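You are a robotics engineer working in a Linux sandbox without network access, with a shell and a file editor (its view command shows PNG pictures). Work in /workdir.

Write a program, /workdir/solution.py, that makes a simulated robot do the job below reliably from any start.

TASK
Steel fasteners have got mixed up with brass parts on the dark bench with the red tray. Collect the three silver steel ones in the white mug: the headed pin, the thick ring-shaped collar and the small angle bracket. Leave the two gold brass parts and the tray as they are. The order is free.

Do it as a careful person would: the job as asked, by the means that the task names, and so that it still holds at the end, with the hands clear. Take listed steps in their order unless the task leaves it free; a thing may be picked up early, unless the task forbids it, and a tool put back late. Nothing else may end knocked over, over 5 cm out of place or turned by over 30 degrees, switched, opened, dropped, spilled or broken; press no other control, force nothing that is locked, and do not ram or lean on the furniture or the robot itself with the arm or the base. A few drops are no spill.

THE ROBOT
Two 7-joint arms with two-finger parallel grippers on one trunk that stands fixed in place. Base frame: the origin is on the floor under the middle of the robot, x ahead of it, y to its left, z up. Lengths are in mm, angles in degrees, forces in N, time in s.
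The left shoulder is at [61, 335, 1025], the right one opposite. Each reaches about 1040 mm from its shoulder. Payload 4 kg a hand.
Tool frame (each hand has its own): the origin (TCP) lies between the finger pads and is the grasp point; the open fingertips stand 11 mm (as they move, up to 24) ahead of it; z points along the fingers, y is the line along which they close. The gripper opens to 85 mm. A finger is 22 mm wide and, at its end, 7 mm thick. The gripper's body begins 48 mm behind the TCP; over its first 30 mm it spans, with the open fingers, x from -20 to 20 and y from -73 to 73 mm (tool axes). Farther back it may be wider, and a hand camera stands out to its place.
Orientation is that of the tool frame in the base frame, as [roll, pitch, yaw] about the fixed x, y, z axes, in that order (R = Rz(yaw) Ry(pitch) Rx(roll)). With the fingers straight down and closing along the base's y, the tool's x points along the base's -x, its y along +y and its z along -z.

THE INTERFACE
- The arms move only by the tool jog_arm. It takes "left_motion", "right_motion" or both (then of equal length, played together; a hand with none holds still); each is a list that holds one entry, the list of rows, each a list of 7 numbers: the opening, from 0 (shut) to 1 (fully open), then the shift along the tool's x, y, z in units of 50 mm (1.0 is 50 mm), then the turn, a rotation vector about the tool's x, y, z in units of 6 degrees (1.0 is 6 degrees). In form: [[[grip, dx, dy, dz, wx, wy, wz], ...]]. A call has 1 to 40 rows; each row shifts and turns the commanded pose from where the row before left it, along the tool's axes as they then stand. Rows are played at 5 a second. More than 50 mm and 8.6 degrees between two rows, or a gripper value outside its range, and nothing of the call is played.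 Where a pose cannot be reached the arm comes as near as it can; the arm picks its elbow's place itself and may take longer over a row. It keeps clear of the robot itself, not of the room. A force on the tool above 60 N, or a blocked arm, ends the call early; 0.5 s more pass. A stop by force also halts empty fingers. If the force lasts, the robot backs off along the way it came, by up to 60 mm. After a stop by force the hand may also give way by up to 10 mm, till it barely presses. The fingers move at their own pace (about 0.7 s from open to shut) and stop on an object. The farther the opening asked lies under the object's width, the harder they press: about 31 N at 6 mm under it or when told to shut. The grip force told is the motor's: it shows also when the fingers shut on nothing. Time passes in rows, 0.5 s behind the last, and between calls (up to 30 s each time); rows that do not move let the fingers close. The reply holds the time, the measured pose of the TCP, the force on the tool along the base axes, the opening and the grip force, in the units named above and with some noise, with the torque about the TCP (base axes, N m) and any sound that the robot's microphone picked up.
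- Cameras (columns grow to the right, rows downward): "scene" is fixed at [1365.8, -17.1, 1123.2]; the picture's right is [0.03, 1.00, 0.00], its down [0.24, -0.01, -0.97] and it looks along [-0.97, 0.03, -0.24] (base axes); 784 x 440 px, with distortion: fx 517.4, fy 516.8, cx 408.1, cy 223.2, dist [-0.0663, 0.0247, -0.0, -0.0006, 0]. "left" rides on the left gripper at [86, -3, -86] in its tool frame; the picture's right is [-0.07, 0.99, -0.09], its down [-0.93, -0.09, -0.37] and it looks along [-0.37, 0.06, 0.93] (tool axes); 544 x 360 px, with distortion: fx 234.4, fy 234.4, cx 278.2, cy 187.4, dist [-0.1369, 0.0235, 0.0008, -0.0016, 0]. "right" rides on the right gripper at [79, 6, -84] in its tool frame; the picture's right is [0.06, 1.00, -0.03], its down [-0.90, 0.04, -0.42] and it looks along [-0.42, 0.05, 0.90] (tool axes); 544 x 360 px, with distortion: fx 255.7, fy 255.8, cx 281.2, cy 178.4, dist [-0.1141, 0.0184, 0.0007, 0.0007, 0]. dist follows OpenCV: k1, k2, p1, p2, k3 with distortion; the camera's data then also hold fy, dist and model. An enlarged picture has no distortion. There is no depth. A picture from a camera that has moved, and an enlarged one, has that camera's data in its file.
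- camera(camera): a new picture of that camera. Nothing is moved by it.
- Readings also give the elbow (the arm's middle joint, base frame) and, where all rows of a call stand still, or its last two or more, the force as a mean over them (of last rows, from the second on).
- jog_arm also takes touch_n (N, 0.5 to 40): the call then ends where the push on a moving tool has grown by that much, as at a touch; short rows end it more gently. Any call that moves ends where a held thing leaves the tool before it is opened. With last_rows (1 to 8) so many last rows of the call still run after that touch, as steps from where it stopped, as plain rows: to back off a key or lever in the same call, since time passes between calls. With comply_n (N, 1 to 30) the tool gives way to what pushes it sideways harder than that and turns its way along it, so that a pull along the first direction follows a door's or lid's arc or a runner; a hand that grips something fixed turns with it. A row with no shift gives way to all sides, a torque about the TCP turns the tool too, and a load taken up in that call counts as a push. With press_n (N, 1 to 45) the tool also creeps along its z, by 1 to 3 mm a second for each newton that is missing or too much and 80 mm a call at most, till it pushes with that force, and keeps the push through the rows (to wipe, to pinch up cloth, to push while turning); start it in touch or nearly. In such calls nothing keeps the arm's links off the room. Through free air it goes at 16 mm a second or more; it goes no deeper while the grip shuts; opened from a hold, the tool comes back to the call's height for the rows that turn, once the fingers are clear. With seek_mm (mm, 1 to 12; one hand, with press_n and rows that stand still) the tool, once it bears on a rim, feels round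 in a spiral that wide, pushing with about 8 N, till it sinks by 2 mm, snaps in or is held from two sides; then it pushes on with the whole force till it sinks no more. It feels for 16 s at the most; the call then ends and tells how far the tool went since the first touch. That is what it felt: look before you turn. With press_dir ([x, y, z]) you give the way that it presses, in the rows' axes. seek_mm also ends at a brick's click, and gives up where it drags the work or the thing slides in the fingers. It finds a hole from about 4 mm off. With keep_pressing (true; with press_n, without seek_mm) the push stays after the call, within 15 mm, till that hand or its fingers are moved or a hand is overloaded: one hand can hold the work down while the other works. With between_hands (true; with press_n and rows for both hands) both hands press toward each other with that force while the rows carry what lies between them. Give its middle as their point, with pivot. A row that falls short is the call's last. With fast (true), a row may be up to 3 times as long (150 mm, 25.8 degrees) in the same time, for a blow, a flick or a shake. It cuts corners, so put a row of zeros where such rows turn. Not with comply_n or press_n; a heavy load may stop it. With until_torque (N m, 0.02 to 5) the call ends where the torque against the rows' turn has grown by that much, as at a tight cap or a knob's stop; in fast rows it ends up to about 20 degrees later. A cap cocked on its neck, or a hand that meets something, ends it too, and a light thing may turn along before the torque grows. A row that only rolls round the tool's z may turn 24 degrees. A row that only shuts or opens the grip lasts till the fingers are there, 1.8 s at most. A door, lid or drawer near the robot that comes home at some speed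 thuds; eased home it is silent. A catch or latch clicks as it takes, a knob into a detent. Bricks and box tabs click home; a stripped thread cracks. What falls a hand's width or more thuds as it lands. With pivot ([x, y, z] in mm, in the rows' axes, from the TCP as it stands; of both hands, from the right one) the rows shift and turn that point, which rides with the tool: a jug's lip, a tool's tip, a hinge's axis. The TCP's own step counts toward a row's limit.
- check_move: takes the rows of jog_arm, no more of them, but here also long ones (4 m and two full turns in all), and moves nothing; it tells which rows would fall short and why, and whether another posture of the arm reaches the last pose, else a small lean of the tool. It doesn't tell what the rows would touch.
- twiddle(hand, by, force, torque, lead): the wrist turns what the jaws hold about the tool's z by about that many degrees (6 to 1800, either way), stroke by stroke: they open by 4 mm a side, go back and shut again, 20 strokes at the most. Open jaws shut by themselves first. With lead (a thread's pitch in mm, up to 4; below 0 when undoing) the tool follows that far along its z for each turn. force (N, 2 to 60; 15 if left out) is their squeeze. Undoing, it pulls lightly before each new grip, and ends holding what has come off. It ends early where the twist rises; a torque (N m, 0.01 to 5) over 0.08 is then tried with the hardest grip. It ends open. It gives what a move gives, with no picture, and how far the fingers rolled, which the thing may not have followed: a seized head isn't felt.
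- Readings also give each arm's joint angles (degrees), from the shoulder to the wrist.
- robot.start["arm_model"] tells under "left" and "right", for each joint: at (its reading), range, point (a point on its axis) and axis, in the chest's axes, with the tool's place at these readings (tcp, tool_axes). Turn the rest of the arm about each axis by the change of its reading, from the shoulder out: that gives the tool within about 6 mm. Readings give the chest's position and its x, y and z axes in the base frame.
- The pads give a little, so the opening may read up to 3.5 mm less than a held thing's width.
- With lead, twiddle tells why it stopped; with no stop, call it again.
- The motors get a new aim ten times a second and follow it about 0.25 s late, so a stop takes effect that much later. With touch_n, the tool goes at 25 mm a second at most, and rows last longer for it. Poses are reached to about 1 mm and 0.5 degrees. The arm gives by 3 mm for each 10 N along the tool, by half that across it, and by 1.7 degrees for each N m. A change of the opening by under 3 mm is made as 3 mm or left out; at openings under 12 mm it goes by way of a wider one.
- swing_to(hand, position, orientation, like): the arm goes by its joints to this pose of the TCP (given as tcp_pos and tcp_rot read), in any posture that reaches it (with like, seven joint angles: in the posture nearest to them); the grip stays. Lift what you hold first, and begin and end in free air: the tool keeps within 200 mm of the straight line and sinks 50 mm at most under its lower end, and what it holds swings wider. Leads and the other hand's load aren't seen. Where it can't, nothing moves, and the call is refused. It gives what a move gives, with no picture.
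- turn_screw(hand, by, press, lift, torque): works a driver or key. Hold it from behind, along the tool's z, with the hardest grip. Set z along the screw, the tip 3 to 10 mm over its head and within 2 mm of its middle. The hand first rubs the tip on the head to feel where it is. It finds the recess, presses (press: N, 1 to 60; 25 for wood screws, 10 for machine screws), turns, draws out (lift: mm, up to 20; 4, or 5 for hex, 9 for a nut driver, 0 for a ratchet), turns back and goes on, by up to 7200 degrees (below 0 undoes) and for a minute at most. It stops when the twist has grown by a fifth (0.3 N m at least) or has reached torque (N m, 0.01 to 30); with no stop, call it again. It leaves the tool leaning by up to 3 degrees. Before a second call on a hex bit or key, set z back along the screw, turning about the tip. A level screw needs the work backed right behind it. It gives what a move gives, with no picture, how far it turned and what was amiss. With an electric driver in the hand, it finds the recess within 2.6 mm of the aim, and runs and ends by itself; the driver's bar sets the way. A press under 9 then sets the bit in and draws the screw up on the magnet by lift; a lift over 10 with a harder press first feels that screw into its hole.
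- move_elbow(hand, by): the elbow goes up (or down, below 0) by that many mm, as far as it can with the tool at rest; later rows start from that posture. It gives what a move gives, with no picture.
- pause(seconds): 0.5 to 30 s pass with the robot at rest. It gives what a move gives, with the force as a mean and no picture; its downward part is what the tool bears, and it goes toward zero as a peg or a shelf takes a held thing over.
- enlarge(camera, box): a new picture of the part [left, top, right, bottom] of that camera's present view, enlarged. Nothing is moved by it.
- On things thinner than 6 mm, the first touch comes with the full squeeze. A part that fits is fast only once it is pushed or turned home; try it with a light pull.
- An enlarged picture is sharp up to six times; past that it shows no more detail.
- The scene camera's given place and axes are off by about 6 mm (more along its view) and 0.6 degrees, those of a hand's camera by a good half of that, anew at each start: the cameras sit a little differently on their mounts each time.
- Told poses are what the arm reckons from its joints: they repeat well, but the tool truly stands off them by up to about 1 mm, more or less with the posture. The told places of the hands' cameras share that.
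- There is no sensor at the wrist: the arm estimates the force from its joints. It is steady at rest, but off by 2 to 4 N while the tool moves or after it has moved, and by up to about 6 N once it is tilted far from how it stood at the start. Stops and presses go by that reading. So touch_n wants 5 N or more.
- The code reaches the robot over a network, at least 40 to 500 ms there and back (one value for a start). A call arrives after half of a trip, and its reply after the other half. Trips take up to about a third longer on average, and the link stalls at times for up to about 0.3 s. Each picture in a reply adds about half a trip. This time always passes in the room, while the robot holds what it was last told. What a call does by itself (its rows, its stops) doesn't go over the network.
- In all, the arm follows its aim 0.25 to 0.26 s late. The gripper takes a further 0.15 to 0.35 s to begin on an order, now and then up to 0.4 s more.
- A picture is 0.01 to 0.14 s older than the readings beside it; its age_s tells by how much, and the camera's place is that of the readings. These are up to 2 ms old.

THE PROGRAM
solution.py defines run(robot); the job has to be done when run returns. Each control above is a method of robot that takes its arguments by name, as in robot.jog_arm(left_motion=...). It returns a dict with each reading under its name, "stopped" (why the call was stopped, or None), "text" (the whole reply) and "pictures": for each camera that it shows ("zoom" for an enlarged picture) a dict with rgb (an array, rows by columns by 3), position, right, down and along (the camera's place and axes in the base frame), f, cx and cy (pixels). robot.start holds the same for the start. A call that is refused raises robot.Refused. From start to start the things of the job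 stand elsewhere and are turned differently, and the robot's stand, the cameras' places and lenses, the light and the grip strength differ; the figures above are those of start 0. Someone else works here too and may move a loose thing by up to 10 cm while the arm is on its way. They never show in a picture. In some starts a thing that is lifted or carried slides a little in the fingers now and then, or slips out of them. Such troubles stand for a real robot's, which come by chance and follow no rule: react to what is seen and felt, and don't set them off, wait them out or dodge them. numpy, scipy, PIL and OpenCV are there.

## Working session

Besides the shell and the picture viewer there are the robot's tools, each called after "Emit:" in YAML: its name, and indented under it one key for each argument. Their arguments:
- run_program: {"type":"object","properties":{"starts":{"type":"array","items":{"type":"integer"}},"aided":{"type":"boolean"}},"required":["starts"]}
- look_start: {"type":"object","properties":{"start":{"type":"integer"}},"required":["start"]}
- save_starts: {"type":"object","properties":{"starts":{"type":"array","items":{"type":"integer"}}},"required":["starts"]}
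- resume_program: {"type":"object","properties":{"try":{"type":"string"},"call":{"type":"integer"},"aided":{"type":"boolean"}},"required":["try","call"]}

Start 0 reads:
time_s: 0.0
left_tcp_pos: [410.3, 208.3, 1149.9]
left_tcp_rot: [180.0, 0.0, 180.0]
left_ft_force: [0.0, 0.0, 0.0]
left_wrist_torque: [0.0, 0.0, 0.0]
left_grip_width: 85.2
left_grip_force: 0.1
left_joint angles: [10.5, 8.2, -10.3, 78.7, 1.5, 93.2, 159.4]
left_elbow: [119.1, 324.8, 1441.1]
right_tcp_pos: [399.7, -228.4, 1108.5]
right_tcp_rot: [-180.0, 0.0, 180.0]
right_ft_force: [0.0, 0.0, 0.0]
right_wrist_torque: [0.0, 0.0, 0.0]
right_grip_width: 85.2
right_grip_force: 0.0
right_joint angles: [-40.6, 19.1, -78.1, 87.5, 18.7, 88.4, 142.7]
right_elbow: [152.8, -424.0, 1424.0]
chest position: [0.0, 0.2, 1024.7]
chest axes: [[1.0, 0.0001, 0.0], [-0.0001, 1.0, 0.0], [0.0, 0.0, 1.0]]
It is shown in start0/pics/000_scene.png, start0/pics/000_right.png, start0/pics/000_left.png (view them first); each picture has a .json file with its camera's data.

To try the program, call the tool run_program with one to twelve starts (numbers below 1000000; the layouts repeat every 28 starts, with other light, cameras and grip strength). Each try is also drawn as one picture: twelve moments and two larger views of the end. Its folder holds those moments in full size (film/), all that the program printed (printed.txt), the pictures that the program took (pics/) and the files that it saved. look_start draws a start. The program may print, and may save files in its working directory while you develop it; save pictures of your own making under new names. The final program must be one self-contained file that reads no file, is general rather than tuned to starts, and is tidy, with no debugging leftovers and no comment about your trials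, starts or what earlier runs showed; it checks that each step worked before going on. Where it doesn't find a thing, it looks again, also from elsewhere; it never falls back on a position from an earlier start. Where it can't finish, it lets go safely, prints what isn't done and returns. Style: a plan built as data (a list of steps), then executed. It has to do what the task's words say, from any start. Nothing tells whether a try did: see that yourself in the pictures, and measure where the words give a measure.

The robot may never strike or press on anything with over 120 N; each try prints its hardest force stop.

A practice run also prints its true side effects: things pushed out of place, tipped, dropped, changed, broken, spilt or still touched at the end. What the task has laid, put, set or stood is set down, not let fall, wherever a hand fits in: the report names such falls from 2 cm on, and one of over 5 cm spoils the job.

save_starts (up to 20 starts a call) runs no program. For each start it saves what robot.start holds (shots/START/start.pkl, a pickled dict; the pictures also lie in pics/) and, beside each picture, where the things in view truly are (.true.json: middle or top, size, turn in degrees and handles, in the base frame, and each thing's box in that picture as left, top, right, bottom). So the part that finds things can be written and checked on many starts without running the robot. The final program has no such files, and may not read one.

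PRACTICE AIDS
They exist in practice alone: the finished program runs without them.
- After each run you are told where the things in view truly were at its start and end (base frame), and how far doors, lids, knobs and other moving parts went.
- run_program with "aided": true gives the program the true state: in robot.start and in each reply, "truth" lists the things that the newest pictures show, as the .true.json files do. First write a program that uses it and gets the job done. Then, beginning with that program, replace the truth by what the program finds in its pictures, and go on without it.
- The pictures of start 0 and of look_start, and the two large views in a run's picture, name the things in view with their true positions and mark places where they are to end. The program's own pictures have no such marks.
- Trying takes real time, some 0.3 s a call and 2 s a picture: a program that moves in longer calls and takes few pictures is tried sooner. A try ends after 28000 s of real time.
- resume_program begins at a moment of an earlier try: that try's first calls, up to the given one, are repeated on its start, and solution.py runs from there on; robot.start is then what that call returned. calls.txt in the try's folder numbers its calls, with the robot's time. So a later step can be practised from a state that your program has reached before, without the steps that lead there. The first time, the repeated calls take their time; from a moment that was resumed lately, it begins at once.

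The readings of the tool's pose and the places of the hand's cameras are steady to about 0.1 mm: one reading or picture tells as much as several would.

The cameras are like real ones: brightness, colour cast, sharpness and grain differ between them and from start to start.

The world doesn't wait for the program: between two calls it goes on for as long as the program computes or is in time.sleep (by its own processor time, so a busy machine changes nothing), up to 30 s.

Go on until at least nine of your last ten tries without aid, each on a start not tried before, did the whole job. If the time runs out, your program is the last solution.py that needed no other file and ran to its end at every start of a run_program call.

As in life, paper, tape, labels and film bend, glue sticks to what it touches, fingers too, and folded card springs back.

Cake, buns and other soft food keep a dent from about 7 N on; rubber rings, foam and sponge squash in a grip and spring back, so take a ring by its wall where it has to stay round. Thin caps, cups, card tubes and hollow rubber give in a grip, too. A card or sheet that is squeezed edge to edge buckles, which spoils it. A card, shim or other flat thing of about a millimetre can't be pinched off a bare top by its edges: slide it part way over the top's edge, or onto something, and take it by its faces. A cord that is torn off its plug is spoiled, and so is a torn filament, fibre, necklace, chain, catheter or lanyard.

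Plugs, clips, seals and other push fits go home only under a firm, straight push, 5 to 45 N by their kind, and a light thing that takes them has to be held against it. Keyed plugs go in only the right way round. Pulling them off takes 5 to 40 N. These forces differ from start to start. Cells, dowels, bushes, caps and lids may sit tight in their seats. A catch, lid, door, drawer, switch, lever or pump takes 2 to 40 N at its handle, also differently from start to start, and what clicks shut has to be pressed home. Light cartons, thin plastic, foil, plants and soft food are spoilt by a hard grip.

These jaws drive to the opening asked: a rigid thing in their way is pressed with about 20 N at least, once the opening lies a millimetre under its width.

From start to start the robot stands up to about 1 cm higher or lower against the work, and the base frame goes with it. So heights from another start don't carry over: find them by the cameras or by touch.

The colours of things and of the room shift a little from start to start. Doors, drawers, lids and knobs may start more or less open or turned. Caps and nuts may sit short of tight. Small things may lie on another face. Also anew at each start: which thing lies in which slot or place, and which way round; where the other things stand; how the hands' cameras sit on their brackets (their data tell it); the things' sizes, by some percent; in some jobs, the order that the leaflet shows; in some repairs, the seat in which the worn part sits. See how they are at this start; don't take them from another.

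```bash
cd /workdir && ls -laR . | head -50 && cat start0/pics/*.json; nproc; python3 -c "import cv2, scipy, numpy; print(cv2.__version__, scipy.__version__, numpy.__version__)"; pip list 2>/dev/null
```

```text
.:
total 16
drwxr-xr-x  4 agent agent 4096 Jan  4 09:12 .
drwxr-xr-x 22 root  root  4096 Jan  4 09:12 ..
drwxr-xr-x  2 agent agent 4096 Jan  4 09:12 pics
drwxr-xr-x  3 agent agent 4096 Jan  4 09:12 start0

./pics:
total 8
drwxr-xr-x 2 agent agent 4096 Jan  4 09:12 .
drwxr-xr-x 4 agent agent 4096 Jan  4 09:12 ..

./start0:
total 12
drwxr-xr-x 3 agent agent 4096 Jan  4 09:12 .
drwxr-xr-x 4 agent agent 4096 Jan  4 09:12 ..
drwxr-xr-x 2 agent agent 4096 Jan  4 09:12 pics

./start0/pics:
total 968
drwxr-xr-x 2 agent agent   4096 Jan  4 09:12 .
drwxr-xr-x 3 agent agent   4096 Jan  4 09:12 ..
-rw-r--r-- 1 agent agent    274 Jan  1  1970 000_left.json
-rw-r--r-- 1 agent agent 240914 Jan  1  1970 000_left.png
-rw-r--r-- 1 agent agent    275 Jan  1  1970 000_right.json
-rw-r--r-- 1 agent agent 238138 Jan  1  1970 000_right.png
-rw-r--r-- 1 agent agent    273 Jan  1  1970 000_scene.json
-rw-r--r-- 1 agent agent 483679 Jan  1  1970 000_scene.png
{"position": [325.2, 205.4, 1235.7], "right": [0.0662, 0.9941, 0.086], "down": [0.9264, -0.0933, 0.3648], "along": [0.3707, 0.0555, -0.9271], "f": 234.4, "cx": 278.2, "cy": 187.4, "fy": 234.4, "dist": [-0.1369, 0.0235, 0.0008, -0.0016, 0], "model": "radial", "age_s": 0.049}{"position": [321.4, -222.3, 1193.2], "right": [-0.0631, 0.9976, 0.0295], "down": [0.9049, 0.0446, 0.4232], "along": [0.4208, 0.0534, -0.9056], "f": 255.7, "cx": 281.2, "cy": 178.4, "fy": 255.8, "dist": [-0.1141, 0.0184, 0.0007, 0.0007, 0], "model": "radial", "age_s": 0.048}{"position": [1365.8, -17.1, 1123.2], "right": [0.0273, 0.9996, 0.0], "down": [0.2426, -0.0066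, -0.9701], "along": [-0.9698, 0.0265, -0.2427], "f": 517.4, "cx": 408.1, "cy": 223.2, "fy": 516.8, "dist": [-0.0663, 0.0247, -0.0, -0.0006, 0], "model": "radial", "age_s": 0.092}2
4.12.0 1.16.1 2.3.5
```

View /workdir/start0/pics/000_scene.png

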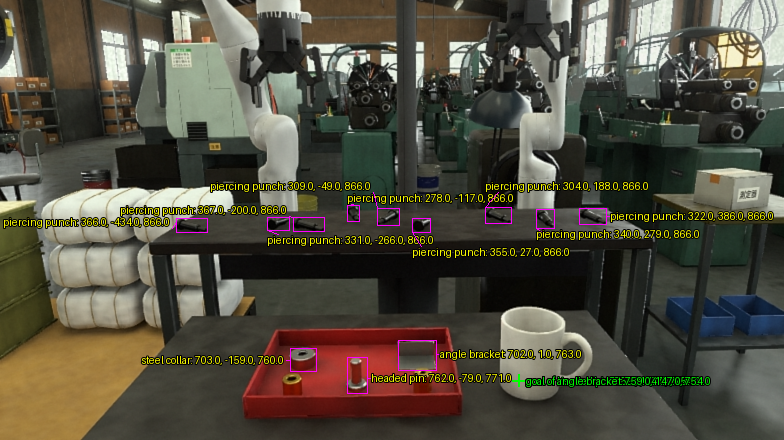

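View /workdir/start0/pics/000_right.png

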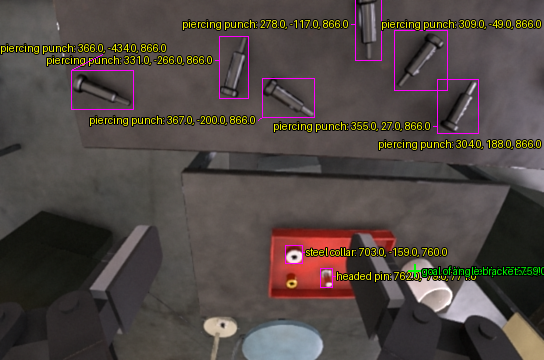

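View /workdir/start0/pics/000_left.png

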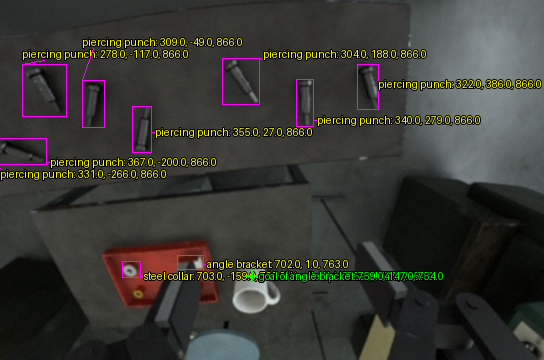

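Emit:
save_starts:
  starts: [0,1,2,3,4,5,6,7,8,9,10,11,12,13,14,15]

```text
shots/0: start.pkl, pics/000_scene.true.json, pics/000_right.true.json, pics/000_left.true.json
shots/1: start.pkl, pics/000_scene.true.json, pics/000_right.true.json, pics/000_left.true.json
shots/2: start.pkl, pics/000_scene.true.json, pics/000_right.true.json, pics/000_left.true.json
shots/3: start.pkl, pics/000_scene.true.json, pics/000_right.true.json, pics/000_left.true.json
shots/4: start.pkl, pics/000_scene.true.json, pics/000_right.true.json, pics/000_left.true.json
shots/5: start.pkl, pics/000_scene.true.json, pics/000_right.true.json, pics/000_left.true.json
shots/6: start.pkl, pics/000_scene.true.json, pics/000_right.true.json, pics/000_left.true.json
shots/7: start.pkl, pics/000_scene.true.json, pics/000_right.true.json, pics/000_left.true.json
shots/8: start.pkl, pics/000_scene.true.json, pics/000_right.true.json, pics/000_left.true.json
shots/9: start.pkl, pics/000_scene.true.json, pics/000_right.true.json, pics/000_left.true.json
shots/10: start.pkl, pics/000_scene.true.json, pics/000_right.true.json, pics/000_left.true.json
shots/11: start.pkl, pics/000_scene.true.json, pics/000_right.true.json, pics/000_left.true.json
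shots/12: start.pkl, pics/000_scene.true.json, pics/000_right.true.json, pics/000_left.true.json
shots/13: start.pkl, pics/000_scene.true.json, pics/000_right.true.json, pics/000_left.true.json
shots/14: start.pkl, pics/000_scene.true.json, pics/000_right.true.json, pics/000_left.true.json
shots/15: start.pkl, pics/000_scene.true.json, pics/000_right.true.json, pics/000_left.true.json
```

```bash
cd /workdir && ls -R shots/0; cat shots/0/pics/000_scene.true.json; echo; python3 -c "
import pickle
d=pickle.load(open('shots/0/start.pkl','rb'))
for k,v in d.items():
    if k=='pictures':
        for c,p in v.items(): print(c,{a:(b if a!='rgb' else b.shape) for a,b in p.items()})
    else: print(k,repr(v))
"
```

```text
shots/0:
pics
start.pkl

shots/0/pics:
000_left.json
000_left.png
000_left.true.json
000_right.json
000_right.png
000_right.true.json
000_scene.json
000_scene.png
000_scene.true.json
{"time_s": 0.0, "things": [{"name": "steel collar", "centre": [703.0, -159.0, 760.0], "size": [36.0, 36.0, 18.0], "yaw": 90.0, "tilt": 0, "foot_top_z": [751.0, 769.0], "box": [290, 348, 316, 371]}, {"name": "lathe mug", "top": [759.0, 147.0, 754.0], "size": [51.0, 51.0], "yaw": 63.0}, {"name": "headed pin", "centre": [762.0, -79.0, 771.0], "size": [26.0, 26.0, 40.0], "yaw": 90.0, "tilt": 0, "foot_top_z": [751.0, 791.0], "box": [347, 357, 367, 393]}, {"name": "angle bracket", "centre": [702.0, 1.0, 763.0], "size": [52.0, 40.0, 24.0], "yaw": 90.0, "tilt": 0, "foot_top_z": [751.0, 775.0], "box": [398, 340, 436, 370]}, {"name": "piercing punch", "centre": [367.0, -200.0, 866.0], "size": [24.0, 23.0, 68.0], "yaw": 128.0, "tilt": 95, "foot_top_z": [849.0, 884.0], "box": [293, 217, 324, 231]}, {"name": "piercing punch", "centre": [331.0, -266.0, 866.0], "size": [24.0, 23.0, 68.0], "yaw":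 -128.0, "tilt": 95, "foot_top_z": [849.0, 884.0], "box": [267, 217, 289, 230]}, {"name": "piercing punch", "centre": [278.0, -117.0, 866.0], "size": [24.0, 23.0, 68.0], "yaw": 82.0, "tilt": 95, "foot_top_z": [849.0, 884.0], "box": [347, 205, 359, 221]}, {"name": "piercing punch", "centre": [340.0, 279.0, 866.0], "size": [24.0, 23.0, 68.0], "yaw": 70.0, "tilt": 95, "foot_top_z": [849.0, 884.0], "box": [536, 209, 554, 228]}, {"name": "piercing punch", "centre": [304.0, 188.0, 866.0], "size": [24.0, 23.0, 68.0], "yaw": 97.0, "tilt": 95, "foot_top_z": [849.0, 884.0], "box": [485, 207, 511, 223]}, {"name": "piercing punch", "centre": [309.0, -49.0, 866.0], "size": [24.0, 23.0, 68.0], "yaw": 40.0, "tilt": 95, "foot_top_z": [849.0, 884.0], "box": [377, 208, 399, 225]}, {"name": "piercing punch", "centre": [366.0, -434.0, 866.0], "size": [24.0, 23.0, 68.0], "yaw": 135.0, "tilt": 95, "foot_top_z": [849.0, 884.0], "box": [176, 218, 207, 232]}, {"name": "piercing punch", "centre": [355.0, 27.0, 866.0], "size": [24.0, 23.0, 68.0], "yaw": -133.0, "tilt": 95, "foot_top_z": [849.0, 884.0], "box": [412, 218, 430, 232]}, {"name": "piercing punch", "centre": [322.0, 386.0, 866.0], "size": [24.0, 23.0, 68.0], "yaw": 88.0, "tilt": 95, "foot_top_z": [849.0, 884.0], "box": [579, 208, 606, 224]}]}
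stopped None
text 'time_s: 0.0\nleft_tcp_pos: [410.3, 208.3, 1149.9]\nleft_tcp_rot: [180.0, 0.0, 180.0]\nleft_ft_force: [0.0, 0.0, 0.0]\nleft_wrist_torque: [0.0, 0.0, 0.0]\nleft_grip_width: 85.2\nleft_grip_force: 0.1\nleft_joint angles: [10.5, 8.2, -10.3, 78.7, 1.5, 93.2, 159.4]\nleft_elbow: [119.1, 324.8, 1441.1]\nright_tcp_pos: [399.7, -228.4, 1108.5]\nright_tcp_rot: [-180.0, 0.0, 180.0]\nright_ft_force: [0.0, 0.0, 0.0]\nright_wrist_torque: [0.0, 0.0, 0.0]\nright_grip_width: 85.2\nright_grip_force: 0.0\nright_joint angles: [-40.6, 19.1, -78.1, 87.5, 18.7, 88.4, 142.7]\nright_elbow: [152.8, -424.0, 1424.0]\nchest position: [0.0, 0.2, 1024.7]\nchest axes: [[1.0, 0.0001, 0.0], [-0.0001, 1.0, 0.0], [0.0, 0.0, 1.0]]'
time_s 0.0
left_tcp_pos [410.3, 208.3, 1149.9]
left_tcp_rot [180.0, 0.0, 180.0]
left_ft_force [0.0, 0.0, 0.0]
left_wrist_torque [0.0, 0.0, 0.0]
left_grip_width 85.2
left_grip_force 0.1
left_joint angles [10.5, 8.2, -10.3, 78.7, 1.5, 93.2, 159.4]
left_elbow [119.1, 324.8, 1441.1]
right_tcp_pos [399.7, -228.4, 1108.5]
right_tcp_rot [-180.0, 0.0, 180.0]
right_ft_force [0.0, 0.0, 0.0]
right_wrist_torque [0.0, 0.0, 0.0]
right_grip_width 85.2
right_grip_force 0.0
right_joint angles [-40.6, 19.1, -78.1, 87.5, 18.7, 88.4, 142.7]
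right_elbow [152.8, -424.0, 1424.0]
chest position [0.0, 0.2, 1024.7]
chest axes [[1.0, 0.0001, 0.0], [-0.0001, 1.0, 0.0], [0.0, 0.0, 1.0]]
scene {'position': array([1365.8,  -17.1, 1123.2]), 'right': array([0.0273, 0.9996, 0.    ]), 'down': array([ 0.2426, -0.0066, -0.9701]), 'along': array([-0.9698,  0.0265, -0.2427]), 'f': 517.4, 'cx': 408.1, 'cy': 223.2, 'fy': 516.8, 'dist': array([-0.0663,  0.0247, -0.    , -0.0006,  0.    ]), 'model': 'radial', 'age_s': 0.092, 'rgb': (440, 784, 3)}
right {'position': array([ 321.4, -222.3, 1193.2]), 'right': array([-0.0631,  0.9976,  0.0295]), 'down': array([0.9049, 0.0446, 0.4232]), 'along': array([ 0.4208,  0.0534, -0.9056]), 'f': 255.7, 'cx': 281.2, 'cy': 178.4, 'fy': 255.8, 'dist': array([-0.1141,  0.0184,  0.0007,  0.0007,  0.    ]), 'model': 'radial', 'age_s': 0.048, 'rgb': (360, 544, 3)}
left {'position': array([ 325.2,  205.4, 1235.7]), 'right': array([0.0662, 0.9941, 0.086 ]), 'down': array([ 0.9264, -0.0933,  0.3648]), 'along': array([ 0.3707,  0.0555, -0.9271]), 'f': 234.4, 'cx': 278.2, 'cy': 187.4, 'fy': 234.4, 'dist': array([-0.1369,  0.0235,  0.0008, -0.0016,  0.    ]), 'model': 'radial', 'age_s': 0.049, 'rgb': (360, 544, 3)}
arm_model {'left': {'at': [10.47, 8.16, -10.27, 78.73, 1.45, 93.22, 159.42], 'range': [[-175.0, 175.0], [-126.0, 126.0], [-175.0, 175.0], [2.0, 145.0], [-175.0, 175.0], [-117.0, 117.0], [-175.0, 175.0]], 'point': [[60.0, 330.0, -128.4], [61.0, 335.3, 0.0], [91.5, 336.1, 208.3], [118.6, 324.7, 416.7], [311.2, 245.7, 428.6], [410.2, 208.4, 434.6], [410.1, 208.2, 267.1]], 'axis': [[0.0, 0.0, -1.0], [0.1818, 0.9833, 0.0], [0.1395, -0.0258, 0.9899], [0.3523, 0.9355, -0.0253], [0.9348, -0.3506, 0.0564], [0.3511, 0.9363, 0.0], [0.0002, -0.0001, -1.0]], 'slides': [False, False, False, False, False, False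, False], 'tcp': [410.2, 208.2, 125.1], 'tool_axes': [[-1.0, -0.0005, -0.0002], [-0.0005, 1.0, -0.0001], [0.0002, -0.0001, -1.0]]}, 'right': {'at': [-40.63, 19.09, -78.06, 87.54, 18.71, 88.43, 142.69], 'range': [[-175.0, 175.0], [-126.0, 126.0], [-175.0, 175.0], [2.0, 145.0], [-175.0, 175.0], [-117.0, 117.0], [-175.0, 175.0]], 'point': [[60.0, -330.0, -128.4], [56.5, -334.1, 0.0], [104.6, -383.7, 198.8], [153.2, -423.7, 399.7], [315.4, -292.7, 396.0], [399.5, -228.4, 393.2], [399.5, -228.4, 225.7]], 'axis': [[0.0, 0.0, 1.0], [0.6512, 0.7589, 0.0], [-0.2482, 0.213, -0.945], [-0.5668, 0.7591, 0.32], [-0.7955, -0.6054, 0.0271], [-0.6056, 0.7958, -0.0007], [-0.0006, 0.0004, 1.0]], 'slides': [False, False, False, False, False, False, False], 'tcp': [399.6, -228.4, 83.7], 'tool_axes': [[-1.0, 0.0006, -0.0006], [0.0006, 1.0, -0.0004], [0.0006, -0.0004, -1.0]]}}
```

```bash
cd /workdir && mkdir -p dev && python3 -c "
import cv2,numpy as np
for k in range(2):
    ims=[cv2.imread(f'shots/{i}/pics/000_scene.png') for i in range(8*k,8*k+8)]
    cv2.imwrite(f'dev/m{k}.png',np.vstack([np.hstack(ims[2*j:2*j+2]) for j in range(4)]))
"
```

```text
(no output)
```

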